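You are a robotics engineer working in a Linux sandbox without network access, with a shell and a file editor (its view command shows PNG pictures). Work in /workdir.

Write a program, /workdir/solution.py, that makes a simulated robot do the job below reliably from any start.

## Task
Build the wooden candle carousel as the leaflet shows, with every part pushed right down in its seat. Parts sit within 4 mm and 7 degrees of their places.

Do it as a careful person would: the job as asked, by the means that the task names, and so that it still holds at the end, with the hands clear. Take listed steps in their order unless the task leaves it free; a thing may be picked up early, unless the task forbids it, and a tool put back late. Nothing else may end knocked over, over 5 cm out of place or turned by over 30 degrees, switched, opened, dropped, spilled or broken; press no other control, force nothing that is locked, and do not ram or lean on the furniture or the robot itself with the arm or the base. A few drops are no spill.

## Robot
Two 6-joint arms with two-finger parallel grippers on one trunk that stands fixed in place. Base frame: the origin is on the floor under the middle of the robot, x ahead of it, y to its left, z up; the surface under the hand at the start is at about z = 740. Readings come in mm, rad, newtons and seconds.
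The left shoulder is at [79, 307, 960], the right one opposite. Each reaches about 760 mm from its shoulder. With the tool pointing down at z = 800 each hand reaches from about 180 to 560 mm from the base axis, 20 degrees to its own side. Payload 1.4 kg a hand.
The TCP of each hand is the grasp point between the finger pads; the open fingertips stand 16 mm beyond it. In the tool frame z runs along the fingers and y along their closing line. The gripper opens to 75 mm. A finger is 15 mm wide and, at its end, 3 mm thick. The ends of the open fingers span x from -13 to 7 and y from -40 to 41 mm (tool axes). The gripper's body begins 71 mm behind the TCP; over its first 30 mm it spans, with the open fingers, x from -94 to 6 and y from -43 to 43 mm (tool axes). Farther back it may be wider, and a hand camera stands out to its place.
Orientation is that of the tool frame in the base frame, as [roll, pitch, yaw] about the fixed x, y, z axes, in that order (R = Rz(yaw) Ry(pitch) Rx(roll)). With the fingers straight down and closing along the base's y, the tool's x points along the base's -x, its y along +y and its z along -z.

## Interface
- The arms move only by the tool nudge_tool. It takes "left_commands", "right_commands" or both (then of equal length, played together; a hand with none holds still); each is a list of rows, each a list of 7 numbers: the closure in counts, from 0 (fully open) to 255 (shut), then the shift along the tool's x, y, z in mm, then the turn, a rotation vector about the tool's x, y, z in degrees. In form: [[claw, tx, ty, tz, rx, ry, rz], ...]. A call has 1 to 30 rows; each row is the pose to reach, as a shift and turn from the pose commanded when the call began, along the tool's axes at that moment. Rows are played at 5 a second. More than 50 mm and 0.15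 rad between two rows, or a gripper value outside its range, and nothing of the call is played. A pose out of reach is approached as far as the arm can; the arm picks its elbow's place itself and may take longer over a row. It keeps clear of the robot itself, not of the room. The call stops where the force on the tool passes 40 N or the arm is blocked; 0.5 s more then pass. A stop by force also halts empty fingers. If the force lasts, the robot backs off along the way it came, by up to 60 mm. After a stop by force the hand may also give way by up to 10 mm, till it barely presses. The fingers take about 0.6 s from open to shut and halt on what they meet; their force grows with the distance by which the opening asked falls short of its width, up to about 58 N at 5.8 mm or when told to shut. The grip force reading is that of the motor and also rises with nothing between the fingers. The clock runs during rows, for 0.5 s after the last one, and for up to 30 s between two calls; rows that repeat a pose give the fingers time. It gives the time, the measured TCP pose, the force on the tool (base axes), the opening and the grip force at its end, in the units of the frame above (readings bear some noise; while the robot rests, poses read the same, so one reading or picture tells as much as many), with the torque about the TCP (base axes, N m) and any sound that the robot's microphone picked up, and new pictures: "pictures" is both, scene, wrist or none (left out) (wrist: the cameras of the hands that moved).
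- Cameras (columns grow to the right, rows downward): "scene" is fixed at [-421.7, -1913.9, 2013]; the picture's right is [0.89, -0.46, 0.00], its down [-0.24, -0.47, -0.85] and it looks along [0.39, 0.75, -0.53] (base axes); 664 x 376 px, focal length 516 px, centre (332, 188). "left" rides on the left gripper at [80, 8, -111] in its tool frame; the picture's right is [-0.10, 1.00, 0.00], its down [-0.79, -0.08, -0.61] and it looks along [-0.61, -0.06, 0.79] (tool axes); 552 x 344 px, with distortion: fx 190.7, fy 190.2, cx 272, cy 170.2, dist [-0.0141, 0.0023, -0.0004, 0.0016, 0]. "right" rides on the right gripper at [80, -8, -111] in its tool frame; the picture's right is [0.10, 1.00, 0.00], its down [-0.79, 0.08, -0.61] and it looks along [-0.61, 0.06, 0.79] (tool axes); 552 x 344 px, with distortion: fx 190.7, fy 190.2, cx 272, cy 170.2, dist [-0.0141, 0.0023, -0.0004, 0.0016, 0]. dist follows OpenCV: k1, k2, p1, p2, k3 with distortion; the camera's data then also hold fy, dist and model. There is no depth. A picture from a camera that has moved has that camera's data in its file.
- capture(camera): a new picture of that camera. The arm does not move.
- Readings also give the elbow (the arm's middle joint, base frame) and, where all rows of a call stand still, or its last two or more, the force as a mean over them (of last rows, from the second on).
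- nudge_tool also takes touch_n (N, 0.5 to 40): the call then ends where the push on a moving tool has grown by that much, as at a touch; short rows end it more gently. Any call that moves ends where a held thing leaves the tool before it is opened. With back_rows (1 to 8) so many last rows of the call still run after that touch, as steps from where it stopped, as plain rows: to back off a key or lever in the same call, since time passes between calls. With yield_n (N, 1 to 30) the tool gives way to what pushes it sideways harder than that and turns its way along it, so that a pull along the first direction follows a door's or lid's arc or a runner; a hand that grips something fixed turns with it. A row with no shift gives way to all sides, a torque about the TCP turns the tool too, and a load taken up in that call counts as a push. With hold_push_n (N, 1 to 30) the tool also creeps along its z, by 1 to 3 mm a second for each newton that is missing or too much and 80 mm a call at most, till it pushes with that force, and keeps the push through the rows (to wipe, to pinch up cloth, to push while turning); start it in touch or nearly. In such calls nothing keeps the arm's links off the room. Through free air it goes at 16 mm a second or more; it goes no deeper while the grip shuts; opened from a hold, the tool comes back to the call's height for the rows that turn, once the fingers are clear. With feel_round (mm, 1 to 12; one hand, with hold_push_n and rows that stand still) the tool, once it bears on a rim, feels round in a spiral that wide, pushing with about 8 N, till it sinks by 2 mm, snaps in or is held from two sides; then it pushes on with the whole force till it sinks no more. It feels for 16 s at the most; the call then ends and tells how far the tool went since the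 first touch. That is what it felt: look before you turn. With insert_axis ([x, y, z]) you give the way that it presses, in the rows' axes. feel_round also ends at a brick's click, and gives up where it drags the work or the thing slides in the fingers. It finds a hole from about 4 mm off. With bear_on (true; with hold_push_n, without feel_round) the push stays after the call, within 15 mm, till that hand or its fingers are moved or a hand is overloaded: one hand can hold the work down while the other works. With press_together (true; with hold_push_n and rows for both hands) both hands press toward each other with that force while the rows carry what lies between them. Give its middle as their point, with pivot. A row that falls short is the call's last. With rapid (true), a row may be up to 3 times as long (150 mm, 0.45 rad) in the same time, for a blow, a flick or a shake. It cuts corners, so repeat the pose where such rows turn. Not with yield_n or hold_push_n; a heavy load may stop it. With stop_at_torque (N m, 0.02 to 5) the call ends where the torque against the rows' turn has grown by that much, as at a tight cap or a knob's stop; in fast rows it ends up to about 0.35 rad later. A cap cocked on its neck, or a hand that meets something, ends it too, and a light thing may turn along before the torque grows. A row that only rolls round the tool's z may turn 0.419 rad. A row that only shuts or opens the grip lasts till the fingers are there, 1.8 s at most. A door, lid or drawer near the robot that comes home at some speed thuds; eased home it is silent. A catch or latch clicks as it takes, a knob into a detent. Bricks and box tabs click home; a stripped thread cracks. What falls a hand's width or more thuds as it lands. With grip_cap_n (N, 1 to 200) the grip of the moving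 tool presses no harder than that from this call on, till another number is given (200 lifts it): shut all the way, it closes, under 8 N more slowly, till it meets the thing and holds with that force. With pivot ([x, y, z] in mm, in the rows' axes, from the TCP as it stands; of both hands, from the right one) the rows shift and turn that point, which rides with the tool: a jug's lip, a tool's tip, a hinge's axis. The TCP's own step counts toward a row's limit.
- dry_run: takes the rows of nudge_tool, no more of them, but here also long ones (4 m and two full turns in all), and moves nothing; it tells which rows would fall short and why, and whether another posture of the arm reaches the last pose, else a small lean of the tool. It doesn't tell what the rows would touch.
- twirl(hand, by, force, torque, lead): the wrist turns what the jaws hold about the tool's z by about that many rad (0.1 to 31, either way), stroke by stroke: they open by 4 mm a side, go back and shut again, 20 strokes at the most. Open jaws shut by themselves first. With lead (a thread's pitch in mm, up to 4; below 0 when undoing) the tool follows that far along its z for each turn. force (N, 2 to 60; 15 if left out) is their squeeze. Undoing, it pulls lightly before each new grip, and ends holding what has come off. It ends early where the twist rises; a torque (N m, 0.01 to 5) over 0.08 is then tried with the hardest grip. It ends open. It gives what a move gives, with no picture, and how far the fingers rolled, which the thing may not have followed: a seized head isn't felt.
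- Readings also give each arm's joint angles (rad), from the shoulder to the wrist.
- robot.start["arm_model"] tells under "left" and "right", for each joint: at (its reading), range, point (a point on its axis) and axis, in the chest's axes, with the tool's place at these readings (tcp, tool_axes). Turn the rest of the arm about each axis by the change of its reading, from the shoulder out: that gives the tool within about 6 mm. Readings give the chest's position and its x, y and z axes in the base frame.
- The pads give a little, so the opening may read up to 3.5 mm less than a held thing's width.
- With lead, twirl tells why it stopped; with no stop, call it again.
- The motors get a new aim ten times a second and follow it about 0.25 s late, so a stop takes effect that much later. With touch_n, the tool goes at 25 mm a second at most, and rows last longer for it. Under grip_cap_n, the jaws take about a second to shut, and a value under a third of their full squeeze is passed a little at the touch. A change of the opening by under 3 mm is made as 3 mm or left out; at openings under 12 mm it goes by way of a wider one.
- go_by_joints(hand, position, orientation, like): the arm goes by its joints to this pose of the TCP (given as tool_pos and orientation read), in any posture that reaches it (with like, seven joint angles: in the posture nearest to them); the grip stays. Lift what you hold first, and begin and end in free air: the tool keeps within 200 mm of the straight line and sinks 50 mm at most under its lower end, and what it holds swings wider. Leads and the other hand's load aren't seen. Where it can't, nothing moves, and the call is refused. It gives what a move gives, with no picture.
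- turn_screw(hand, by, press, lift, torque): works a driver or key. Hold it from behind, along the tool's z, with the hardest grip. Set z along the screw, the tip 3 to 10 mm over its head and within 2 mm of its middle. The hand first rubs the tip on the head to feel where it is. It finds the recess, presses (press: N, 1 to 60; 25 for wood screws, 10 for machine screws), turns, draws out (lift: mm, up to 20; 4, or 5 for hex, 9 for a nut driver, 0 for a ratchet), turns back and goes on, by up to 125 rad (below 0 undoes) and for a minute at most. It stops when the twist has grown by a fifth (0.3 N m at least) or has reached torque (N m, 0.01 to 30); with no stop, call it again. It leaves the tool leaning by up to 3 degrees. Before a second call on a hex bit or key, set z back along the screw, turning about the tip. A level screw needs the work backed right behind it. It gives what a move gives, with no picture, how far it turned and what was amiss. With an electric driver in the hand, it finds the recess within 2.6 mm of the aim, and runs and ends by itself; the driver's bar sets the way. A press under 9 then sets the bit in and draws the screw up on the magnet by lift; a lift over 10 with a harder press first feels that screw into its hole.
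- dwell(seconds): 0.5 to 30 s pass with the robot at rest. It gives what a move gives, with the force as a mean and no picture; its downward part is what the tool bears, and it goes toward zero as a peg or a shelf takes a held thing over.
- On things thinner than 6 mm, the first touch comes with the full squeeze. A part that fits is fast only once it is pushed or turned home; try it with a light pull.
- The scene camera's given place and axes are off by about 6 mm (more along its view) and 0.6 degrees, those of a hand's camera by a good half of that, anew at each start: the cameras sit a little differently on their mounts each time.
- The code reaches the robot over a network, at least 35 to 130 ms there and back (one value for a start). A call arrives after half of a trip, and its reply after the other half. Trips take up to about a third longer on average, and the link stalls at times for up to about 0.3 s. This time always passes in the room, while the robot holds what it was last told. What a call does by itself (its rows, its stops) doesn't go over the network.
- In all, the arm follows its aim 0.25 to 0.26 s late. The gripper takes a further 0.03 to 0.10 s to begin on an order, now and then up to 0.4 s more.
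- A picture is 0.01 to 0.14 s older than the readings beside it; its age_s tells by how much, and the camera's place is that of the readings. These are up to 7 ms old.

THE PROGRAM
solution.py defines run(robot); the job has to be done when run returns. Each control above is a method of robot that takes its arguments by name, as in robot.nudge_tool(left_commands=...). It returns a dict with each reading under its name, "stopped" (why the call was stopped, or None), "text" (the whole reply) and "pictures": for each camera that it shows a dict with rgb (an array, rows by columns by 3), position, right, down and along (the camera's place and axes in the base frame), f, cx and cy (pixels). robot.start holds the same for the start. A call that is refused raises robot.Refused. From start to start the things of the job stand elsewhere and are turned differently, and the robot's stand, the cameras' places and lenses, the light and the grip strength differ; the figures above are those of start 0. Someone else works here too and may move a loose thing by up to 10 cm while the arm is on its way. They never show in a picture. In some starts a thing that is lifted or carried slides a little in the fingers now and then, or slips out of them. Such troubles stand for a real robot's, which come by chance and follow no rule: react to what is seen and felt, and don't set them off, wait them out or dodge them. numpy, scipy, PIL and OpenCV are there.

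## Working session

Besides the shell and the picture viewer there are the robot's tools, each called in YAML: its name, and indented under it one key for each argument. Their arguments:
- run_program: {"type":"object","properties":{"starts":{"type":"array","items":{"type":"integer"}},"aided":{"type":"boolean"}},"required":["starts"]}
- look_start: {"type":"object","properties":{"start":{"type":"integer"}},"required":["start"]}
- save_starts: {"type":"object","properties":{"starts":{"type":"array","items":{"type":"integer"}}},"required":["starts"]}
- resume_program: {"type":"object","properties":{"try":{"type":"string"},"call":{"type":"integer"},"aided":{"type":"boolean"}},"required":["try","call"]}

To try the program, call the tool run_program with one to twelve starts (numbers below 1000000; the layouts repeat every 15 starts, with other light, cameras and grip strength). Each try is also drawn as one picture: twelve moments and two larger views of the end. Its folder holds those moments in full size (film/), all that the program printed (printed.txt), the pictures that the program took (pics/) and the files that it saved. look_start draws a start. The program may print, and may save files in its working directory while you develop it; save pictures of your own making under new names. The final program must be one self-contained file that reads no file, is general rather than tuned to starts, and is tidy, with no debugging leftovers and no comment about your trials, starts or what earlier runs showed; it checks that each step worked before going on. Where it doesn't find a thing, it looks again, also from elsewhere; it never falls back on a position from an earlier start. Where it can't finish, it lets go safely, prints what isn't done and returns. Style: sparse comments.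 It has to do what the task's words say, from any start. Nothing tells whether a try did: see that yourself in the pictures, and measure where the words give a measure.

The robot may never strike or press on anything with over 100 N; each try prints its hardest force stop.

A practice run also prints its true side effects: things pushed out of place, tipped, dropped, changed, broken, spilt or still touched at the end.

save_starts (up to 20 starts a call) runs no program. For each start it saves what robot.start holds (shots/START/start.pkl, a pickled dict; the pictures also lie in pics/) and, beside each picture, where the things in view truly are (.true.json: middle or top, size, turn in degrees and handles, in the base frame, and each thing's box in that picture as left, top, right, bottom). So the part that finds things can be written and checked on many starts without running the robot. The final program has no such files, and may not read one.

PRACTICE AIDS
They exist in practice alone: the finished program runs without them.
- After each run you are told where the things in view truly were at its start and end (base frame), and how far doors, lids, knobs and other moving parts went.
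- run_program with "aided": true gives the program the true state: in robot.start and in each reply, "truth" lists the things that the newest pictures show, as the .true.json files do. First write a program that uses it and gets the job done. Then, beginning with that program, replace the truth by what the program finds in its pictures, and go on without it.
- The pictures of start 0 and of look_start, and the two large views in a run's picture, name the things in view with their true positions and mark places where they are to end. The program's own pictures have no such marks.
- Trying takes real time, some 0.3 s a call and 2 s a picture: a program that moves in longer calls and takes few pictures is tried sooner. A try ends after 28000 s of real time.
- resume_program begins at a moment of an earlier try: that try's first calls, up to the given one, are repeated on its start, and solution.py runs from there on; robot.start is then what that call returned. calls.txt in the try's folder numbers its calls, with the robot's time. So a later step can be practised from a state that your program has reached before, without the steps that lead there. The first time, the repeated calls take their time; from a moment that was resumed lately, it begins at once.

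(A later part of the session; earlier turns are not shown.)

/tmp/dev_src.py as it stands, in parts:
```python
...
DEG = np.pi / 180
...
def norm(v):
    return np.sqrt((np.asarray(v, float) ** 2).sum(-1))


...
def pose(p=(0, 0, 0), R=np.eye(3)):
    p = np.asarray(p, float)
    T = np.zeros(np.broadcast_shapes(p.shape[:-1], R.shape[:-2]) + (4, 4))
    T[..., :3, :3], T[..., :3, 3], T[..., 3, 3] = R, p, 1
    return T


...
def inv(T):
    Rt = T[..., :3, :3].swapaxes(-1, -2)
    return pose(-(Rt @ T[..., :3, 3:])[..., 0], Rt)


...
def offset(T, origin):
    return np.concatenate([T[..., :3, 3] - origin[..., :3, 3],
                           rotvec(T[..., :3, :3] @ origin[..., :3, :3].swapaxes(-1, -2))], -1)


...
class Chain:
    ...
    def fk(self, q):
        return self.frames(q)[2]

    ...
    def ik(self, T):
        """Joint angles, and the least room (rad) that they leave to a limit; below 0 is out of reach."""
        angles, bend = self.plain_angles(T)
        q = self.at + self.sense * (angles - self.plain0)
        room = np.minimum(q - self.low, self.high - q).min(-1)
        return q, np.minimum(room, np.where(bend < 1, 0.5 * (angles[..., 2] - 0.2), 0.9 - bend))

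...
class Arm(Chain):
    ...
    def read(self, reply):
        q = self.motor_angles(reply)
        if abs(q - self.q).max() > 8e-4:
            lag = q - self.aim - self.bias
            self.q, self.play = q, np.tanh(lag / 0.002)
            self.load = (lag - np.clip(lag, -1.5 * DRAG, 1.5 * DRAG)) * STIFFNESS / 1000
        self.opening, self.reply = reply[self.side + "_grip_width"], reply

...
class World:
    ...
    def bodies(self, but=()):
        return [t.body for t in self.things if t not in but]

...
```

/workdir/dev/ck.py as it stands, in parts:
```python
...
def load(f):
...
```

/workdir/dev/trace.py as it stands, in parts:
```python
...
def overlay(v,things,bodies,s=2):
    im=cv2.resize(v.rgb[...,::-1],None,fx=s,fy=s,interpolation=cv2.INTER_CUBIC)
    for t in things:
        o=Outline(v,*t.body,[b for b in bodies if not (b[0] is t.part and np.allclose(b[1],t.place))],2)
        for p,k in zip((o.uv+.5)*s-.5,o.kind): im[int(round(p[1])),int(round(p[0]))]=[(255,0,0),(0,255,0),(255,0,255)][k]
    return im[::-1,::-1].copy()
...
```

```bash
cd /workdir; cat src/75_seat.py src/80_job.py
```

```text
# ---------------------------------------------------------------- seating

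TRIES = 1.2 * np.array([(0, 0), (0, 0), (-1, 0), (1, 0), (0, 1), (0, -1), (-2, 0), (2, 0)])


def towards(A, B, count):
    return list(moved(A, np.linspace(0, 1, count + 1)[1:, None] * offset(B, A)))


class Unfit(Trouble):
    """The thing can't be seated as it lies in the hand."""


class Fitting:
    """Brings the thing in one hand into a seat, while the other hand's camera watches from the side."""

    def __init__(self, job, thing, step, seat):
        self.job, self.world, self.thing, self.arm, self.step, self.seat = job, job.world, thing, thing.holder, step, seat
        self.holder, = job.mounted(step.holder)
        self.tip = TIPS.get(thing.part, ORIGIN)

    def goal(self, above=0.0):
        return shifted(self.holder.place @ self.seat, UP * above)

    def tool(self, place):
        return place @ inv(self.thing.local)

    def post_lookout(self, place):
        poses = self.tool(np.array([place, self.goal(), self.goal(self.step.lift)]))
        sights = apply(self.goal(4), (self.step.mouths[:, None] + 7 * ring(1, 1)).reshape(-1, 3))
        screens = [t.body for t in self.world.things if t.seat is not None]
        self.job.post_lookout(self.arm, np.r_[poses, poses[1:2] @ BACK], sights, screens)
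        self.watch()

    def look(self):
        views = [arm.view() for arm in (self.arm.other, self.arm) if arm is self.arm or not is_parked(arm)]
        guides = [t for part in self.step.guides for t in self.job.mounted(part) if t is not self.thing]
        return self.job.see(views, [self.thing, *guides])

    def watch(self):
        if self.job.has_lost(self.arm):
            raise Trouble("the thing has left the hand")
        scores = self.look()
        if scores.get(self.thing, 1) < 0.15 or scores.get(self.holder, 1) < self.holder.least:
            raise Trouble("the thing or its holder isn't where it should be")

    def ease_and_watch(self):
        self.arm.relax()
        self.world.loosen(self.thing, 0.4 * IN_HAND, sway(self.thing)[1])
        self.watch()

    def press(self, places, forces):
        """Leads the thing through these places, pushing with these forces."""
        places, forces = np.array([*places, places[-1]]), np.array([*forces, forces[-1]])
        Q, slack = self.arm.solve(self.tool(places), 2)
        if slack.min() < 0:
            raise Trouble("out of reach")
        self.arm.follow(Q, (apply(places, self.tip), forces))

    def tried_off(self, k):
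        side = unit(self.arm.place[:3, 1] * [1, 1, 0])
        return TRIES[k] @ [np.cross(side, UP), side]

    def line_up(self, point, mouth):
        """Holds a point of the thing just over a mouth, which is a pose that each look corrects."""
        arm, thing = self.arm, self.thing
        for look in range(4):
            T, before = shifted(mouth(), UP * 5) @ pose(-point), apply(thing.place, point)
            if not look or norm(offset(T, thing.place) * [0.005, 0.005, 0.003, 1, 1, 1]) > 0.045:
                arm.move(arm.line(self.tool(T), 8))
            arm.home_in(apply(thing.local, point), mouth()[:3, 3], 4, 0.4)
            #D self.where("   homed", mouth() @ pose(-point), point)
            if look == 3 or look and norm((apply(thing.place, point) - before) * [1, 1, 0.3]) < 2:
                return
            self.watch()
            #D self.where("   seen", mouth() @ pose(-point), point)

    def has_entered(self, point, mouth):
        """Looks whether a point of the thing has sunk into a mouth. If not, lifts it again."""
        self.ease_and_watch()
        #D self.where("   entered?", mouth() @ pose(-point), point)
        sunk_by = mouth()[:3, 3] - apply(self.thing.place, point)
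        if sunk_by[2] > 3 and norm(sunk_by[:2]) < 8:
            return True
        self.arm.move(self.arm.line(shifted(self.arm.place, UP * max(6 + sunk_by[2], 3)), 4))
        return False

    def slip_in(self):
        """Leans a peg so that its edge dips into the hole, slides it to the wall and stands it up."""
        arm, thing, (angle, lead, push) = self.arm, self.thing, PEGS[self.thing.part]

        def leaning(way, shift, by):
            return moved(self.goal(self.step.depth), np.r_[shift, np.cross(UP, way) * by])

        side = unit(self.tool(self.goal())[:3, 1] * [1, 1, 0])
        T = self.tool(np.array([leaning(s * side, UP * z - s * side * lead, angle) for s in (1, -1) for z in (5, -2)]))
        Q, slack = arm.solve(T)
        room = Room(self.world, arm)
        merit = np.min([room.fingers(T, arm.opening) + 4, room.body(T), room.links(Q), 100 * slack], 0).reshape(2, 2).min(1)
        way = side * (1, -1)[merit.argmax()]
        angle *= 0.6 if merit.max() < 3 else 1
        self.post_lookout(leaning(way, UP * 5, angle))
        for k in range(len(TRIES)):
            self.line_up(ORIGIN, lambda: leaning(way, self.tried_off(k) - way * lead, angle))
            level = self.goal(self.step.depth)[2, 3]
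            if arm.feel_down(thing.local[:3, 3], level - np.array([1, 3, 5])):
                off = self.tried_off(k) + UP * np.clip(thing.place[2, 3] - level, -3, 1)
                touching, dipped, upright, inside = (leaning(way, off + shift, by) for shift, by in (
                    (-way * lead, angle), (0.5 * way - 0.5 * UP, angle), (-2.5 * UP, 0), (-6.5 * UP, 0)))
                #D self.where("   touch", leaning(way, -way * lead, angle))
                self.press(towards(touching, dipped, 4), [0.18 * j * way - UP * push for j in range(1, 5)])
                #D self.where("   slid", leaning(way, ORIGIN, angle))
                self.press(towards(dipped, upright, 6) + towards(upright, inside, 2),
                           [0.12 * max(5 - j, 0) * way - UP * push for j in range(8)])
            if self.has_entered(ORIGIN, lambda: self.goal(self.step.depth)):
                return
        raise Trouble("the hole wasn't found")

    def peck(self, point, mouth):
        """Lowers a point of the thing into a mouth; where it doesn't sink, tries round about."""
        arm, thing = self.arm, self.thing
        for k in range(len(TRIES)):
            self.line_up(point, lambda: shifted(mouth(), self.tried_off(k)))
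            level = mouth()[2, 3]
            for depth in (3, 7):
                arm.lower(apply(thing.local, point), level - depth, 3)
                #D self.where("   sunk", mouth() @ pose(-point), point)
            if -4.5 < apply(thing.place, point)[2] - level < -1.8:
                self.press([shifted(thing.place, -UP * 2.5)], [-UP * 2.5])
                #D self.where("   pushed", mouth() @ pose(-point), point)
            if self.has_entered(point, mouth):
                return
        raise Trouble("the hole wasn't found")

    def span_pillars(self):
        """Brings the crossbar, which is on the spindle, over the peg near the hand and then over the far one."""
        end = np.sign(inv(self.thing.local)[0, 3])
        pillars = sorted(self.job.mounted(PILLAR), key=lambda t: norm(t.middle - apply(self.thing.place, 78 * end * EX)))

        def on_peg(k):
            tip = apply(pillars[k].place, UP * 151)
            along = unit((tip - pillars[1 - k].place[:3, 3]) * [1, 1, 0]) * end * (-1) ** k
            return pose(tip, np.array([along, np.cross(UP, along), UP]).T) @ turn(EY, end * 11 / 156)

        self.peck(78 * end * EX, lambda: on_peg(0))
        self.peck(-78 * end * EX, lambda: on_peg(1))

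    def enter(self):
        part = self.thing.part
        if part in PEGS:
            self.slip_in()
        else:
            self.post_lookout(self.goal(self.step.depth + 5))
            if part is VANE:
                self.peck(self.tip, self.goal)
            else:
                spindle, = self.job.mounted(SPINDLE)
                self.peck(ORIGIN, lambda: pose(apply(spindle.place, UP * 189), self.goal()[:3, :3]))
        if part is CROSSBAR:
            self.span_pillars()
        if part in PEGS or part is VANE:
            self.world.loosen(self.holder, [0, 0, 0, 0, 0, 0.1 * (self.holder.part in WHEELS)])
            self.world.pin(self.thing, self.holder, self.seat, [0.7, 0.7, 999, 99, 99, 99])

    def push_home(self):
        """Brings a thing that has entered its seat right down."""
        arm, thing, step = self.arm, self.thing, self.step
        if thing.place[2, 3] > self.goal(30)[2, 3]:
            arm.move(arm.line(self.tool(self.goal(6)), 8))
        for k in range(3):
            down = self.goal(-1.5)
            count = int(abs(thing.place[2, 3] - down[2, 3]) / 4) + 1
            rock = [moved(down, np.r_[0, 0, 0, 0.025 * k * d]) for d in (EX, EY, -EX, -EY)] * bool(k)
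            self.press(towards(thing.place, down, count) + rock + [down] * 2,
                       [-UP * (1.5 + k)] * count + [-UP * step.push * (1 + 0.4 * k)] * (2 + len(rock)))
            #D self.where("   pressed", self.goal())
            self.ease_and_watch()
            #D self.where("   eased", self.goal())
            proud = thing.place[2, 3] - self.goal()[2, 3]
            if proud < 1.7 + 0.4 * k:
                return
        if proud > step.depth - 3:
            raise Trouble("it didn't go in")

    def release(self):
        """Lets go and sees whether the thing sits right."""
        job, world, thing = self.job, self.world, self.thing
        world.hand_over(thing, self.holder)
        world.loosen(thing, [0.7, 0.7, 1, 0.02, 0.02, 0.03 * bool(thing.part.turns)])
        thing.seat = min(job.free_seats(self.step), key=lambda k: norm((self.step.seats[k] - self.seat)[:3, 3]))
        thing.releases += 1
        job.let_go(self.arm, opening_for(thing.width))
        if self.look().get(thing, 1) < 0.3 and job.look_for(thing, []) and thing.seat is None:
            raise Trouble("it has left its seat")
        #D self.where("  released", self.goal())
        if not sits_in(thing, self.goal(), 2 + 0.5 * thing.releases):
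            thing.seat = None
            raise Trouble("it doesn't sit right")
        play = 0.4 + 0.6 * np.array(SWAY.get(thing.part, [0] * 6)[:3])
        world.pin(thing, self.holder, self.seat, np.r_[play, 0.02, 0.02, 0.05 if thing.part is VANE else 99])


def sits_in(thing, seat, slack):
    """Whether the thing stands in this seat, and is proud of it by no more than slack."""
    L = inv(seat) @ thing.place
    twisted = L[0, 0] < 0.97 if thing.part is VANE else abs(L[0, 0]) < 0.99 and thing.part is CROSSBAR
    return norm(L[:2, 3]) < (9 if seat[2, 3] > TABLE + 100 else 6) and -4 < L[2, 3] < slack and L[2, 2] > 0.985 and not twisted


class Fitter(Handler):
    """Knows the seats, and which of them are taken."""

    def mounted(self, part):
        return [t for t in self.world.all(part) if t.seat is not None or part is BASE]

    def free_seats(self, step):
        return [k for k in range(len(step.seats)) if all(t.seat != k for t in self.mounted(step.part))]

    def open_seats(self, step):
        """All ways in which a part could sit in a free seat, in its holder's frame, and their costs. Far seats come first."""
        holder, = self.mounted(step.holder)
        free = np.array([step.seats[k] for k in self.free_seats(step)])
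        near = -(holder.place @ free)[:, 0, 3] * (step.holder is BASE)
        return (free[:, None] @ step.turns).reshape(-1, 4, 4), np.repeat((near - near.min()) / 12, len(step.turns))

    def entered_seat(self, thing, step):
        """The free seat that the thing has entered, if any."""
        holder, = self.mounted(step.holder)
        for k in self.free_seats(step):
            if sits_in(thing, holder.place @ step.seats[k], {CROSSBAR: 16.6}.get(step.part, step.depth) - 3):
                turns = step.seats[k] @ step.turns
                return turns[np.argmax((holder.place @ turns)[:, :3, 0] @ thing.place[:3, 0])]

    def seat(self, thing, step):
        """Brings the thing in a hand to the seat that suits its grip best, pushes it home and lets go."""
        arm, (holder,) = thing.holder, self.mounted(step.holder)
        seat = self.entered_seat(thing, step)
        if seat is None:
            self.get_clear(arm)
            seats, cost = self.open_seats(step)
            cost = cost + self.goal_costs(arm, thing, holder.place @ seats, step)
            if not np.isfinite(cost).any():
                raise Unfit
            fitting = Fitting(self, thing, step, seats[cost.argmin()])
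            #D note("seat", thing.part.name, fitting.goal()[:3, 3], round(cost.min(), 1))
            self.approach(arm, fitting.tool(fitting.goal(step.lift)), fitting.goal()[:3, 3])
            if self.goal_costs(arm, thing, fitting.goal()[None], step, 0.02)[0] == np.inf:
                raise Trouble("the seat doesn't suit the grip any more")
            self.travel(arm, fitting.tool(fitting.goal(step.lift)))
            fitting.enter()
        else:
            fitting = Fitting(self, thing, step, seat)
            #D note("seat", thing.part.name, fitting.goal()[:3, 3], "engaged")
            fitting.post_lookout(thing.place)
        fitting.push_home()
        fitting.release()


# ---------------------------------------------------------------- the job

GOOD, FAIR = 5, 9
PATIENCE = 20


class Job(Fitter):
    """Works through the leaflet."""

    def __init__(self, robot):
        arms = [Arm(robot, side) for side in SIDES]
        arms[0].other, arms[1].other = arms[::-1]
        super().__init__(arms, None)
        self.effort, self.given_up, self.settled = collections.Counter(), set(), False

    def start(self):
        views = survey(self.arms)
        for arm in self.arms:
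            arm.cast = colour_cast([view for view in views if view.chain is arm])
        self.world = World(self.arms, calibrate(self.arms, views))
        self.take_stock(views)

    def loose(self, part):
        return [t for t in self.world.all(part) if t.seat is None]

    def burdens(self, thing):
        """The loose things that lie on this one."""
        raised = inv(shifted(thing.place, np.outer([5, 12, 20, 30], UP)))
        return [t for t in self.world.things if t is not thing and t.seat is None and t.part not in (BASE, RACK, BOARD)
                and norm(t.middle - thing.middle) < t.part.radius + thing.part.radius + 30
                and thing.part.gap(apply(raised @ t.place, coarse(t.part, 2.5))).min() < 0]

    def any_way_round(self, step):
        """The part's seats for every turn of the turntable or hub that holds it."""
        base, = self.mounted(BASE)
        if step.holder is BASE:
            seats, cost = self.open_seats(step) if self.free_seats(step) else (step.seats[0] @ step.turns, np.zeros(len(step.turns)))
            return base.place @ seats, cost
        wheel = STEP_OF[step.holder]
        goals = ((base.place @ wheel.seats[0] @ wheel.turns[::2] @ step.seats[0])[:, None] @ step.turns[::2]).reshape(-1, 4, 4)
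        return goals, np.zeros(len(goals))

    def best_of(self, things, planner, enough):
        """The cheapest plan for one of the things."""
        best = Plan(), None
        for thing in things:
            best = min(best, (planner(thing), thing), key=lambda b: b[0].cost + (b[1].failures * 1.5 if b[1] else 0))
            if best[0].cost < enough:
                break
        return best

    def direct(self, step, things, goals, cost, ignored=()):
        return self.best_of(things, lambda t: carry_plan(self.rooms([t, *ignored]), t, goals, cost, step), GOOD - 1)

    def indirect(self, step, things, ignored=()):
        goals, cost = self.any_way_round(step)
        riders = self.mounted(step.part) if step.holder is not BASE else []
        return self.best_of(things, lambda t: fetch_plan(self.rooms([t, *ignored]), self.rooms([t, *ignored, *riders]), t, goals, cost), 12)

    def fetch(self, plan, thing):
        thing.failures += 0.5
        self.take(plan, thing)
        self.set_down(plan.arm, thing, plan)

    def clear_away(self, things):
        for thing in things:
            plan, _ = self.indirect(STEP_OF[thing.part], [thing])
            if plan.arm:
                return self.fetch(plan, thing) or True

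    def advance(self, step):
        """Does the next thing that brings a part of this step nearer to its seat."""
        holder, = self.mounted(step.holder)
        loose = self.loose(step.part)
        for thing in loose:
            if self.entered_seat(thing, step) is not None:
                plan = carry_plan(self.rooms([thing]), thing, thing.place[None], 0)
                if plan.arm:
                    self.take(plan, thing, 0)
                    return self.seat(thing, step)
        free = sorted((t for t in loose if not self.burdens(t)), key=lambda t: t.failures + t.middle[0] / 500)
        if not free and self.clear_away(self.burdens(loose[0])):
            return
        free = free or loose
        seats, cost = self.open_seats(step)
        plan, thing = self.direct(step, free, holder.place @ seats, cost)
        #D note("direct", show(plan, thing))
        riders = self.mounted(step.part) if step.holder is not BASE else []
        if plan.cost > GOOD and step.holder is not BASE:
            spun, _ = self.direct(step, free, *self.any_way_round(step), riders)
            #D note("spun", show(spun, _))
            if spun.cost < min(plan.cost - 2, FAIR):
                bearing = [np.arctan2(*(inv(holder.place) @ T)[1::-1, 3]) for T in [spun.goal, *holder.place @ seats]]
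                angle = min(wrap(bearing[0] - np.array(bearing[1:])), key=abs)
                if abs(angle) > 0.15:
                    return self.spin(holder, holder if step.holder is HUB else self.mounted(SPINDLE)[0], angle)
        if plan.cost > FAIR + 4 * (thing.failures if thing else 0):
            detour, other = self.indirect(step, free)
            #D note("fetch", show(detour, other))
            if detour.arm and detour.cost < plan.cost + 8:
                return self.fetch(detour, other)
        if plan.arm:
            thing.failures += 1
            self.take(plan, thing)
            return self.seat(thing, step)
        self.make_room(step, free)

    def make_room(self, step, things):
        """Where no grasp suits: looks closer, drags one of the things nearer or clears a neighbour away."""
        for thing in things:
            if not thing.studied:
                return self.study(thing)
        for thing in things:
            cost, *plan = self.drag_plan(thing)
            if cost < np.inf:
                return self.drag(thing, *plan)
        others = [t for t in self.world.things if t.seat is None and t.part in STEP_OF and t is not things[0]]
        others = sorted(others, key=lambda t: norm(t.middle - things[0].middle))[:4]
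        if not self.clear_away([t for t in others if self.indirect(step, things[:1], [t])[0].arm] or others[:2]):
            raise Trouble("no grasp")

    def recover(self, step, trouble):
        """Gets both arms clear, and deals with what a hand holds or has lost."""
        for arm in self.arms:
            arm.sync()
        for arm in self.arms:
            thing = self.held(arm)
            if thing is None:
                self.get_clear(arm)
            elif self.has_lost(arm) or self.see([arm.view()], [thing]).get(thing, 1) < 0.15 and arm.opening < 2.5:
                self.world.put(thing, shifted(thing.place, UP * (TABLE + 10 - thing.middle[2])), ON_TABLE)
                self.get_clear(arm)
                self.look_for(thing, [], reach=220, fallen=True)
            elif isinstance(trouble, Unfit) or thing.retries > 2 or not step or thing.part is not step.part or not self.mounted(BASE):
                thing.retries = 0
                self.get_clear(arm)
                self.set_down(arm, thing)
            else:
                thing.retries += 1
                self.seat(thing, step)

    def next_step(self):
        """The first step that isn't done and can be."""
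        for step in STEPS:
            if step.part.name not in self.given_up and self.free_seats(step):
                if all(part is step.part or part is BASE or not self.free_seats(STEP_OF[part]) for part in step.guides):
                    return step

    def inspect(self):
        """Looks from two sides whether all that was seated is still there."""
        for base in self.mounted(BASE):
            for arm in self.arms:
                T = self.viewpoint(arm, base.middle + UP * 90, 0, TABLE + 200)
                if T is not None:
                    self.travel(arm, T)
                    self.check(arm, base.middle)

    def build(self):
        trouble = None
        while True:
            step = self.next_step()
            stage = step and (step.part.name, len(self.free_seats(step)))
            self.effort[stage] += 1
            if self.effort[stage] > PATIENCE:
                if step is None:
                    return
                self.given_up.add(step.part.name)
                continue
            try:
                if trouble or any(map(self.held, self.arms)):
                    last, trouble = trouble, None
                    self.recover(step, last)
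                elif step is None:
                    self.inspect()
                    if self.next_step() is None:
                        return
                elif not self.mounted(BASE) or not self.loose(step.part):
                    self.effort[stage] += 4
                    self.search_table()
                elif step.part is SPINDLE and self.effort[stage] < 8 and not self.settled:
                    self.draw_near(*self.mounted(BASE))
                    self.settled = True
                else:
                    self.advance(step)
            except (Trouble, Stopped, ValueError) as error:
                #D note("TROUBLE", repr(error) if not isinstance(error, ValueError) else traceback.format_exc())
                trouble = error
            #D self.checkpoint()

    def put_down_anywhere(self, arm):
        """Lowers what the hand holds until it is about to touch, and lets go."""
        thing = self.held(arm)
        Q, slack = arm.solve(shifted(arm.place, np.outer(np.arange(0, 400, 4), -UP)))
        free = np.cumprod((self.room(arm).gaps(Q, arm.opening, thing) > 0) & (slack > 0.01)).sum()
        if free:
            arm.move(list(Q[:free]))
        self.world.hand_over(thing, None)
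        self.let_go(arm, opening_for(thing.width))

    def finish(self):
        """Takes the hands clear and tells what isn't done."""
        for arm in self.arms * 2:
            with contextlib.suppress(Trouble, Stopped):
                if self.held(arm):
                    self.put_down_anywhere(arm)
                self.get_clear(arm)
                self.park(arm)
        missing = [f"{step.part.name} ({len(self.free_seats(step))})" for step in STEPS if self.free_seats(step)]
        print("Not done: " + ", ".join(missing) if missing else "The carousel is built.")


def run(robot):
    job = Job(robot)
    try:
        job.start()
    except Stopped as error:
        return print("Nothing is done: the arms can't look over the table:", error)
    try:
        job.build()
    finally:
        job.finish()
```

```bash
cd /workdir; ls runs/035_start6 | head -30; ls runs/035_start6/pics | head -5; ls runs/035_start6/pics | wc -l; cat runs/035_start6/pics/$(ls runs/035_start6/pics | grep json | head -1); echo; cat dev/x_post.py; cat dev/ck.py; head -3 runs/035_start6/sends.txt; cat dev/trace.py
```

```text
calls.txt
ck001.pkl
film
film.png
log.txt
pics
printed.txt
sends.txt
solution.py
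start.pkl
v0001.pkl
v0002.pkl
v0003.pkl
v0004.pkl
v0005.pkl
v0006.pkl
v0007.pkl
v0008.pkl
v0009.pkl
v0010.pkl
v0011.pkl
v0012.pkl
v0013.pkl
v0014.pkl
v0015.pkl
099_left.json
099_left.png
102_left.json
102_left.png
106_left.json
32
{"position": [344.6, 69.0, 869.5], "right": [0.0927, 0.9894, 0.112], "down": [0.4732, -0.1428, 0.8693], "along": [0.8761, -0.0275, -0.4814], "f": 190.7, "cx": 272.0, "cy": 170.2, "fy": 190.2, "dist": [-0.0141, 0.0023, -0.0004, 0.0016, 0], "model": "radial", "age_s": 0.096}

def build_(self):
    a=self.arms[0]
    def at(q):
        q=np.array(q)*DEG; self.go(a,q); a.send([a.aim]*3); v=a.view(); note('posture',v.number,a.q/DEG,(a.q-a.aim)/DEG,a.reply['left_force'],a.reply['left_torque'],a.place[:3,3])
    for q in [(29,54,45,70,89,-2),(29,54,40,75,89,-2),(29,54,36,79,89,-2),(29,54,31,84,89,-2),(29,54,31,76,89,-2),(29,54,31,66,89,-2),(29,54,24,74,89,-2),
              (29,62,24,74,89,-2),(29,62,31,74,89,-2),(29,45,40,84,89,-2),(29,40,45,84,89,-2),(29,30,55,86,89,-2),(29,45,31,84,89,-2),(45,54,31,84,89,-2),(10,54,31,84,89,-2)]:
        try: at(q)
        except (Trouble,Stopped) as e: note('no',q,e); a.sync()
    for p,tilt in (((330,330,940),10),((520,250,940),40),((640,420,940),55),((330,100,960),50)):
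        h=np.arctan2(p[1]-300,p[0]-60)
        try: self.travel(a,pose(p)@aimed(h,tilt*DEG))
        except (Trouble,Stopped) as e: note('no',p,e); continue
        q0=a.q; a.bias=np.zeros(6); note('steps at',a.q/DEG,a.weight_torque(a.q))
        for k in range(45):
            d=RANDOM.uniform(0.3,1,6)*[0.9,2.0,1.6,1.8,1.3,1.3]*DEG*np.where(RANDOM.uniform(-1,1,6)*2*DEG>a.q-q0,1,-1)*(RANDOM.uniform(size=6)<0.6)
            a.send([a.q+d]*2)
    self.finish=lambda:None
Job.build=build_
# load(ckfile) -> Job with restored state and no robot
import sys,os,pickle; sys.path.insert(0,'/workdir/dev'); from build import source
open('/tmp/dev_src.py','w').write(source(True)); exec(compile(source(True),'/tmp/dev_src.py','exec')); RESUME=None; LOGNAME='/dev/stdout'
exec(compile(open('/workdir/dev/trace.py').read(),'/workdir/dev/trace.py','exec'))
class Fake:
    class Refused(Exception): pass
def load(f):
    global JOB
    Fake.start=pickle.load(open(os.path.dirname(f)+'/start.pkl','rb')); JOB=Job(Fake()); D=pickle.load(open(f,'rb')); v=None
    if isinstance(D,tuple):
        D,side,pic=D[:3]
        if D['clutter'] is None: D['clutter']=pickle.load(open(os.path.dirname(f)+'/ck001.pkl','rb'))['clutter']; D['P']=D['P'].astype(float)
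    restore(JOB,D)
    if os.path.basename(f)[0]=='v':
        a=JOB.arms[SIDES.index(side)]; pic['rgb']=cv2.imdecode(pic['rgb'],1); JOB.v=View(pic,a,a.q,a.play,a.opening); JOB.a=a
    return JOB
def topmap(job,s=1.0):
    w=job.world; im=np.zeros((int(620*s),int(1400*s),3),np.uint8)+40; px=lambda P:(np.c_[700-P[:,1],800-P[:,0]]*s).round().astype(np.int32)
    for P in w.clutter[np.argsort(w.clutter[:,2])]: cv2.circle(im,tuple(px(P[None])[0]),1,tuple(map(int,cv2.applyColorMap(np.uint8([[min(P[2]-740,255)]]),cv2.COLORMAP_JET)[0,0])),-1)
    for t in w.things:
        for h in t.part.hulls: cv2.polylines(im,[cv2.convexHull(px(apply(t.place,h)))],True,(255,255,255) if t.seat is None else (0,255,0),1)
    return im
if __name__=='__main__' and len(sys.argv)>1 and sys.argv[0].endswith('ck.py'):
    ims=[topmap(load(f),.6) for f in sys.argv[1:]]; ims+=[ims[0]*0]*(len(ims)%2)
    cv2.imwrite('/workdir/v/a.png',np.vstack([np.hstack(ims[i:i+2]) for i in range(0,len(ims),2)]))
1 146.8 7 follow 0.57991 0.75177 1.52349 0.54569 1.85108 0.5149 0.58514 0.73032 1.53318 0.55717 1.85907 0.52467 0.50208 0.95385 0.77402 1.23732 1.54498 -0.04459 0.50418 0.95001 0.76108 1.23856 1.5535 -0.04225 -0.00013 0.00313 0.00338 -0.00559 0.00186 0.00319 4.3 -3.0 1.9
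1 148.0 3 at 0.50418 0.95001 0.76108 1.23856 1.5535 -0.04225 0.50208 0.95385 0.77402 1.23732 1.54498 -0.04459 0.50208 0.95385 0.77402 1.23732 1.54498 -0.04459 0.50407 0.95113 0.76354 1.23833 1.55359 -0.04181 -0.00062 0.00501 0.00088 -0.00309 0.0019 0.00135 2.8 -2.2 2.2
1 149.3 2 follow 0.50407 0.95113 0.76354 1.23833 1.55359 -0.04181 0.50208 0.95385 0.77402 1.23732 1.54498 -0.04459 0.51097 0.92296 0.68925 1.32209 1.55144 -0.02976 0.50551 0.94225 0.69959 1.31127 1.5514 -0.03469 -0.00062 0.00501 0.00088 -0.00309 0.0019 0.00135 10.5 -6.0 1.6
import sys,os,pickle,time,traceback,resource
np.set_printoptions(suppress=True,linewidth=200,precision=1)
JOB=None; LAST=[None]; T0=time.time(); LOG=open(globals().get('LOGNAME','log.txt'),'w',buffering=1); COUNT=collections.Counter()
def now(): return max(a.reply['time'] for a in JOB.arms) if JOB else 0
def note(*a): COUNT['trouble']+=a[0]=='TROUBLE'; print('%6.1f'%now(),*[round(x,2) if isinstance(x,(float,np.floating)) else x for x in a],file=LOG)
def show(p,t):
    if not p.arm: return 'none'
    ti=lambda T:f'{np.arccos(min(-T[2,2],1))/DEG:.0f}'
    return f'{p.arm.side} c{p.cost:.1f} w{p.width:.0f} at {p.grasp[:3,3].round()} tilt {ti(t.place@p.grasp)}->{ti(p.goal@p.grasp)} from {t.place[:3,3].round()} to {p.goal[:3,3].round()}'
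def overlay(v,things,bodies,s=2):
    im=cv2.resize(v.rgb[...,::-1],None,fx=s,fy=s,interpolation=cv2.INTER_CUBIC)
    for t in things:
        o=Outline(v,*t.body,[b for b in bodies if not (b[0] is t.part and np.allclose(b[1],t.place))],2)
        for p,k in zip((o.uv+.5)*s-.5,o.kind): im[int(round(p[1])),int(round(p[0]))]=[(255,0,0),(0,255,0),(255,0,255)][k]
    return im[::-1,::-1].copy()
def state(job):
    w=job.world; ix=lambda h:None if h is None else h.side if isinstance(h,Arm) else w.things.index(h)
    return dict(span=w.span,P=w.P.copy(),clutter=w.clutter,postures=w.postures,time=now(),job={k:v for k,v in job.__dict__.items() if k not in('arms','world')},
        arms=[{k:copy.copy(getattr(a,k)) for k in('error','cast','q','aim','play','bias','load','claw','opening')} for a in w.arms],
        things=[(t.part.name,ix(t.holder),{k:v for k,v in t.__dict__.items() if k not in('part','holder')}) for t in w.things])
def restore(job,D):
    job.world=w=World(job.arms,D['P']); w.clutter=D['clutter']; w.span=D['span']; w.postures=D['postures']; parts={p.name:p for p in KIT}; job.__dict__.update(D['job'])
    for a,d in zip(job.arms,D['arms']): a.__dict__.update(d)
    for n,h,d in D['things']: w.things.append(Thing(parts[n],None,None,0)); w.things[-1].__dict__.update(d)
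    for t,(n,h,d) in zip(w.things,D['things']): t.holder=None if h is None else job.arms[SIDES.index(h)] if isinstance(h,str) else w.things[h]
def seen(self,views,scores):
    COUNT['seen']+=1; n=COUNT['seen']
    note('    see#%d'%n,'v'+','.join(str(getattr(v,'number','')) for v in views),' '.join(f'{t.part.name[:4]}{"*" if isinstance(t.holder,Arm) else ""} {s:.2f}' for t,s in scores.items()))
    for v,tag in zip(views[::-1],'sh'):
        v.update(); cv2.imwrite(tag+'%04d.jpg'%n,overlay(v,list(scores),self.world.bodies()),[1,88])
def where(self,tag,T,point=ORIGIN):
    thing,a=self.thing,self.arm; d=apply(thing.place,point)-apply(T,point)
    side=unit(a.place[:3,1]*[1,1,0]); d=np.array([np.cross(side,UP),side,UP])@d
    x=['Fz',round(np.linalg.lstsq(a.jacobian(a.q)[:3].T/(STIFFNESS*DRAG)[:,None],(a.q-a.aim-a.bias)/DRAG,rcond=None)[0][2],1),'w',a.opening]
    note(tag,d,offset(thing.place,T)[3:]/DEG,*x)
def checkpoint(self):
    L=eval(open('/workdir/dev/limits').read()) if hasattr(self.arms[0].robot,'capture') else dict(trouble=40)
    COUNT.setdefault('t0',now()); step=self.next_step()
    if COUNT['trouble']>L['trouble'] or now()-COUNT['t0']>L.get('sim',1e9) or time.time()-T0>L.get('real',1e9) or (step and step.part.name==L.get('until')):
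        self.finish=lambda:None; raise SystemExit
Watcher.seen=seen; Fitting.where=where; Job.checkpoint=checkpoint
_view=Arm.view
def view_(self):
    v=_view(self); COUNT['view']+=1; v.number=COUNT['view']
    if JOB.world is not None:
        D=state(JOB); D['P']=D['P'].astype(np.float32); D['clutter']=None
        pickle.dump((D,self.side,dict(rgb=cv2.imencode('.png',v.rgb)[1],f=v.lens[0],fy=v.lens[1],cx=v.lens[2],cy=v.lens[3],dist=v.dist),LAST[0]),open('v%04d.pkl'%v.number,'wb'))
    return v
Arm.view=view_
_read=Arm.read
def read_(self,reply):
    _read(self,reply); odd=[l for l in reply.get('text','').split('\n') if not l.startswith(('left','right','time','chest','truth','stops so far')) and l.strip()]
    if odd and self.side=='right' and self.other: note('REPLY',str(odd)[:300])
Arm.read=read_
SENDS=open('sends.txt' if 'LOGNAME' not in globals() else '/dev/null','w',buffering=1)
_send=Arm.send
def send_(self,aims,claws=None,**o):
    q0,a0=self.q,self.aim
    try: _send(self,aims,claws,**o)
    finally: print(self.sign,round(now(),1),len(aims),sys._getframe(1).f_code.co_name,*np.r_[q0,a0,aims[-1],self.q,self.bias].round(5),*self.reply.get(self.side+'_force',[0]*3),file=SENDS)
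Arm.send=send_
_way=Room.way
def way_(self,start,goal,opening,held,m):
    t=time.process_time(); r=_way(self,start,goal,opening,held,m)
    if r is None:
        Q=np.array([start,goal]); T=self.arm.hand(Q); note("NOWAY",m,self.arm.side,T[:,:3,3].ravel().round(),'f',self.fingers(T,opening),'b',self.body(T),'l',self.links(Q),'h',held and self.load(held.part,T@held.local),'slack',100*self.arm.ik(self.arm.fk(Q))[1])
        COUNT['noway']+=1; pickle.dump((state(JOB),self.arm.side,start,goal,opening),open('noway%d.pkl'%COUNT['noway'],'wb'))
    return r
Room.way=way_
def trim(): import ctypes,gc; View.edge_map.cache_clear(); gc.collect(); ctypes.CDLL('libc.so.6').malloc_trim(0)
def locked(f):
    def g(*a,**k):
        import fcntl
        trim()
        while True:
            for n in range(2):
                h=open('/workdir/dev/lock%d'%n)
                try: fcntl.flock(h,fcntl.LOCK_EX|fcntl.LOCK_NB)
                except OSError: h.close(); continue
                try: return f(*a,**k)
                finally: trim(); h.close()
            time.sleep(1)
    return g
calibrate=locked(calibrate); find_kit=locked(find_kit)
_run=run
def run(robot):
    global JOB
    if RESUME:
        st=pickle.load(open(os.path.dirname(RESUME)+'/start.pkl','rb'))
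        for k in ('arm_model','chest position'): robot.start[k]=st[k]
    pickle.dump({k:v for k,v in robot.start.items() if k!='pictures'},open('start.pkl','wb'))
    if hasattr(robot,'capture'):
        class Spy:
            def __getattr__(s,k): return getattr(real,k)
            def capture(s,**k): r=real.capture(**k); LAST[0]=r.get('truth'); return r
        real,robot=robot,Spy()
    _init=Job.__init__
    def init(self,robot):
        global JOB
        _init(self,robot); JOB=self
    Job.__init__=init
    if RESUME:
        def start(self):
            restore(self,pickle.load(open(RESUME,'rb')))
            for a in self.arms:
                if abs(a.motor_angles(robot.start)-a.q).max()>.003: note('resume mismatch',a.side,a.motor_angles(robot.start)-a.q)
        Job.start=start
    try: _run(robot)
    except SystemExit: print('stopped by file')
    except BaseException: note(traceback.format_exc()); print(traceback.format_exc()[-600:])
    note('END cpu %.0f'%time.process_time())
```

```bash
cd /workdir; export OMP_NUM_THREADS=1 OPENBLAS_NUM_THREADS=1; cat > /tmp/t1.py <<'E'
exec(open('/workdir/dev/ck.py').read())
import json,glob
fs=sorted(glob.glob('runs/035_start6/pics/*.json'))
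print(len(fs),fs[:3])
j=load('runs/035_start6/v0001.pkl')
for n in range(1,16):
    j=load('runs/035_start6/v%04d.pkl'%n); a=j.a
    C=a.fk(a.q)@a.mount0
    best=None
    for f in fs:
        d=json.load(open(f)); P=pose(d['position'],Rotation.from_matrix(np.array([d['right'],d['down'],d['along']]).T).as_matrix())
        e=offset(P,C)*[1,1,1,57,57,57]
        if best is None or norm(e)<norm(best[0]): best=e,f,P
    print(n,a.q/DEG,best[0],best[1][-14:], (a.ik(best[2]@inv(a.mount0))[0]-a.q)/DEG)
E
python3 /tmp/t1.py; grep posture runs/035_start6/log.txt
```

```text
16 ['runs/035_start6/pics/099_left.json', 'runs/035_start6/pics/102_left.json', 'runs/035_start6/pics/106_left.json']
1 [28.9 54.5 43.7 71.  89.  -2.4] [-0.4 -0.7 -0.2  0.   0.1  0. ] /102_left.json [ 0.1  0.1 -0.1  0.1  0.   0.1]
2 [29.  53.7 40.1 75.1 89.  -1.9] [-0.2 -0.5 -0.2 -0.   0.1  0. ] /106_left.json [ 0.   0.1 -0.1  0.1 -0.1  0.1]
3 [28.9 55.2 35.5 79.1 89.  -2.3] [-0.3 -0.7 -0.5  0.1  0.2  0.1] /109_left.json [ 0.1  0.2 -0.1  0.1  0.   0.2]
4 [29.  54.  31.5 83.6 88.9 -2.1] [-0.  -0.6 -0.2 -0.   0.1  0.1] /112_left.json [ 0.   0.2 -0.3  0.2 -0.   0.2]
5 [29.  53.2 31.3 75.2 88.8 -1.8] [ 0.  -0.4 -0.1 -0.   0.1 -0. ] /115_left.json [ 0.   0.3 -0.4  0.3 -0.   0. ]
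6 [28.9 55.  29.7 66.2 88.8 -2.1] [-0.2 -0.5 -0.3 -0.   0.1  0. ] /119_left.json [ 0.   0.2 -0.3  0.2 -0.1  0.1]
7 [28.8 53.4 23.3 74.9 88.7 -2.2] [-0.2 -0.9 -0.3 -0.   0.1  0. ] /122_left.json [ 0.1  0.4 -0.8  0.4 -0.   0.1]
8 [29.1 65.5 21.2 76.2 89.  -2.2] [-0.5 -0.3 -1.5  0.2  0.5  0.1] /125_left.json [ 0.   0.8 -1.   0.8  0.   0.1]
9 [28.9 58.5 35.1 71.5 89.1 -2.3] [ 1.  -1.1  1.1 -0.2 -0.3  0.1] /129_left.json [ 0.   0.3 -1.   0.3 -0.   0.1]
10 [28.8 44.7 42.4 83.3 88.8 -2.3] [ 0.2 -1.   0.7 -0.2 -0.2  0. ] /132_left.json [ 0.1  0.1 -0.5  0.1 -0.1  0.1]
11 [29.2 39.  46.8 83.8 89.  -2.2] [-0.2 -0.8 -0.3  0.   0.1  0. ] /135_left.json [ 0.1  0.1 -0.1  0.1 -0.   0.1]
12 [28.9 29.7 55.9 86.2 89.  -2.1] [-0.3 -0.5 -0.1  0.   0.1  0.1] /138_left.json [ 0.1  0.  -0.   0.  -0.   0.1]
13 [29.1 45.7 31.4 84.  88.7 -1.8] [ 0.  -0.7 -0.2  0.   0.1  0. ] /142_left.json [ 0.1  0.3 -0.5  0.3  0.   0.1]
14 [45.  55.3 29.  85.  89.1 -2.6] [ 0.  -0.4 -0.3 -0.   0.1  0. ] /145_left.json [ 0.   0.2 -0.3  0.1 -0.1  0. ]
15 [ 9.9 52.4 33.8 82.1 88.8 -1.3] [-0.1 -0.8 -0.1 -0.   0.1  0.1] /148_left.json [ 0.1  0.1 -0.2  0.2 -0.   0.2]
 148.0 posture 1 [28.9 54.5 43.7 71.  89.  -2.4] [ 0.1 -0.2 -0.6  0.1  0.5  0.2] [2.8, -2.2, 2.2] [0.04, 0.03, 0.04] [496.5  33.9 894.9]
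 150.5 posture 2 [29.  53.7 40.1 75.1 89.  -1.9] [-0.2  0.9  0.6 -0.6  0.1 -0.2] [3.3, -1.4, 0.0] [0.02, 0.0, 0.0] [492.7  35.1 916.3]
 152.9 posture 3 [28.9 55.2 35.5 79.1 89.  -2.3] [-0.1  0.6  0.  -0.6  0.1  0.1] [6.9, -4.6, 2.5] [0.03, 0.04, 0.09] [491.6  37.1 924.5]
 155.3 posture 4 [29.  54.  31.5 83.6 88.9 -2.1] [-0.3  1.1  0.9 -1.1  0.  -0.4] [5.4, -2.7, 1.2] [0.01, -0.03, -0.04] [485.5  39.8 950.9]
 157.9 posture 5 [29.  53.2 31.3 75.2 88.8 -1.8] [-0.1 -0.5  0.8 -0.4 -0.5 -0.1] [-3.3, 1.9, -1.0] [-0.03, 0.0, 0.02] [515.1  20.5 966.6]
 160.4 posture 6 [28.9 55.  29.7 66.2 88.8 -2.1] [-0.1  0.4 -0.8  0.4 -0.4  0.3] [-1.9, 1.3, -0.5] [-0.05, 0.0, -0.04] [550.1   0.8 973. ]
 163.0 posture 7 [28.8 53.4 23.3 74.9 88.7 -2.2] [-0.2  0.5 -0.2  0.2 -0.6 -0.5] [4.5, -2.5, 1.2] [-0.01, 0.04, -0.03] [ 532.5   11.8 1010. ]
 165.8 posture 8 [29.1 65.5 21.2 76.2 89.  -2.2] [-0.2  2.9 -3.4  2.7 -0.3 -0.5] [5.9, -4.0, 0.7] [0.07, 0.1, -0.02] [532.   11.4 905.6]
 168.2 posture 9 [28.9 58.5 35.1 71.5 89.1 -2.3] [ 0.1 -2.3  3.6 -2.   0.2 -0.6] [-11.6, 6.3, -3.0] [-0.02, -0.14, -0.04] [517.2  21.  902.7]
 171.2 posture 10 [28.8 44.7 42.4 83.3 88.8 -2.3] [-0.2  0.8  2.  -1.5  0.3 -0.6] [-2.2, 1.6, -3.4] [-0.01, -0.1, -0.03] [459.2  56.6 976.1]
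 173.8 posture 11 [29.2 39.  46.8 83.8 89.  -2.2] [-0.1  0.   1.5 -1.2 -0.3 -0.5] [-1.0, 1.8, -3.0] [-0.05, -0.08, -0.06] [ 442.3   62.9 1000.2]
 176.6 posture 12 [28.9 29.7 55.9 86.2 89.  -2.1] [ 0.1  0.6  0.8 -0.7  0.1 -0.4] [-0.9, 0.0, -1.7] [-0.03, -0.07, -0.02] [ 404.2   87.  1023.8]
 179.6 posture 13 [29.1 45.7 31.4 84.  88.7 -1.8] [-0.2 -0.1  1.4  0.2 -0.2 -0.1] [6.0, -2.7, 4.2] [0.03, 0.09, -0.01] [ 479.4   40.1 1021.5]
 182.7 posture 14 [45.  55.3 29.  85.  89.1 -2.6] [-0.3  0.6 -1.   0.8 -0.1 -0.1] [1.6, -1.5, 0.6] [0.01, -0.02, 0.01] [398.6 -70.1 950.2]
 186.9 posture 15 [ 9.9 52.4 33.8 82.1 88.8 -1.3] [ 0.1 -0.5  2.9 -1.6  0.3  0.4] [0.0, -0.3, -0.9] [0.03, -0.02, 0.02] [545.8 193.7 956. ]
```

```bash
cd /workdir; export OMP_NUM_THREADS=1 OPENBLAS_NUM_THREADS=1; ls -t /tmp/*.py dev/*.py | head -12; cat > /tmp/t2.py <<'E'
exec(open('/workdir/dev/ck.py').read())
ims=[]
for n in (12,1,4,7,8,9):
    j=load('runs/035_start6/v%04d.pkl'%n); w=j.world
    im=overlay(j.v,w.things,w.bodies(),2)
    cv2.putText(im,str(n)+str((j.a.q/DEG).round()),(10,30),0,0.8,(0,255,255),2)
    ims.append(cv2.resize(im,None,fx=0.85,fy=0.85,interpolation=cv2.INTER_AREA))
cv2.imwrite('v/a.png',np.vstack([np.hstack(ims[i:i+2]) for i in range(0,6,2)]))
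E
python3 /tmp/t2.py
```

```text
(no output)
```

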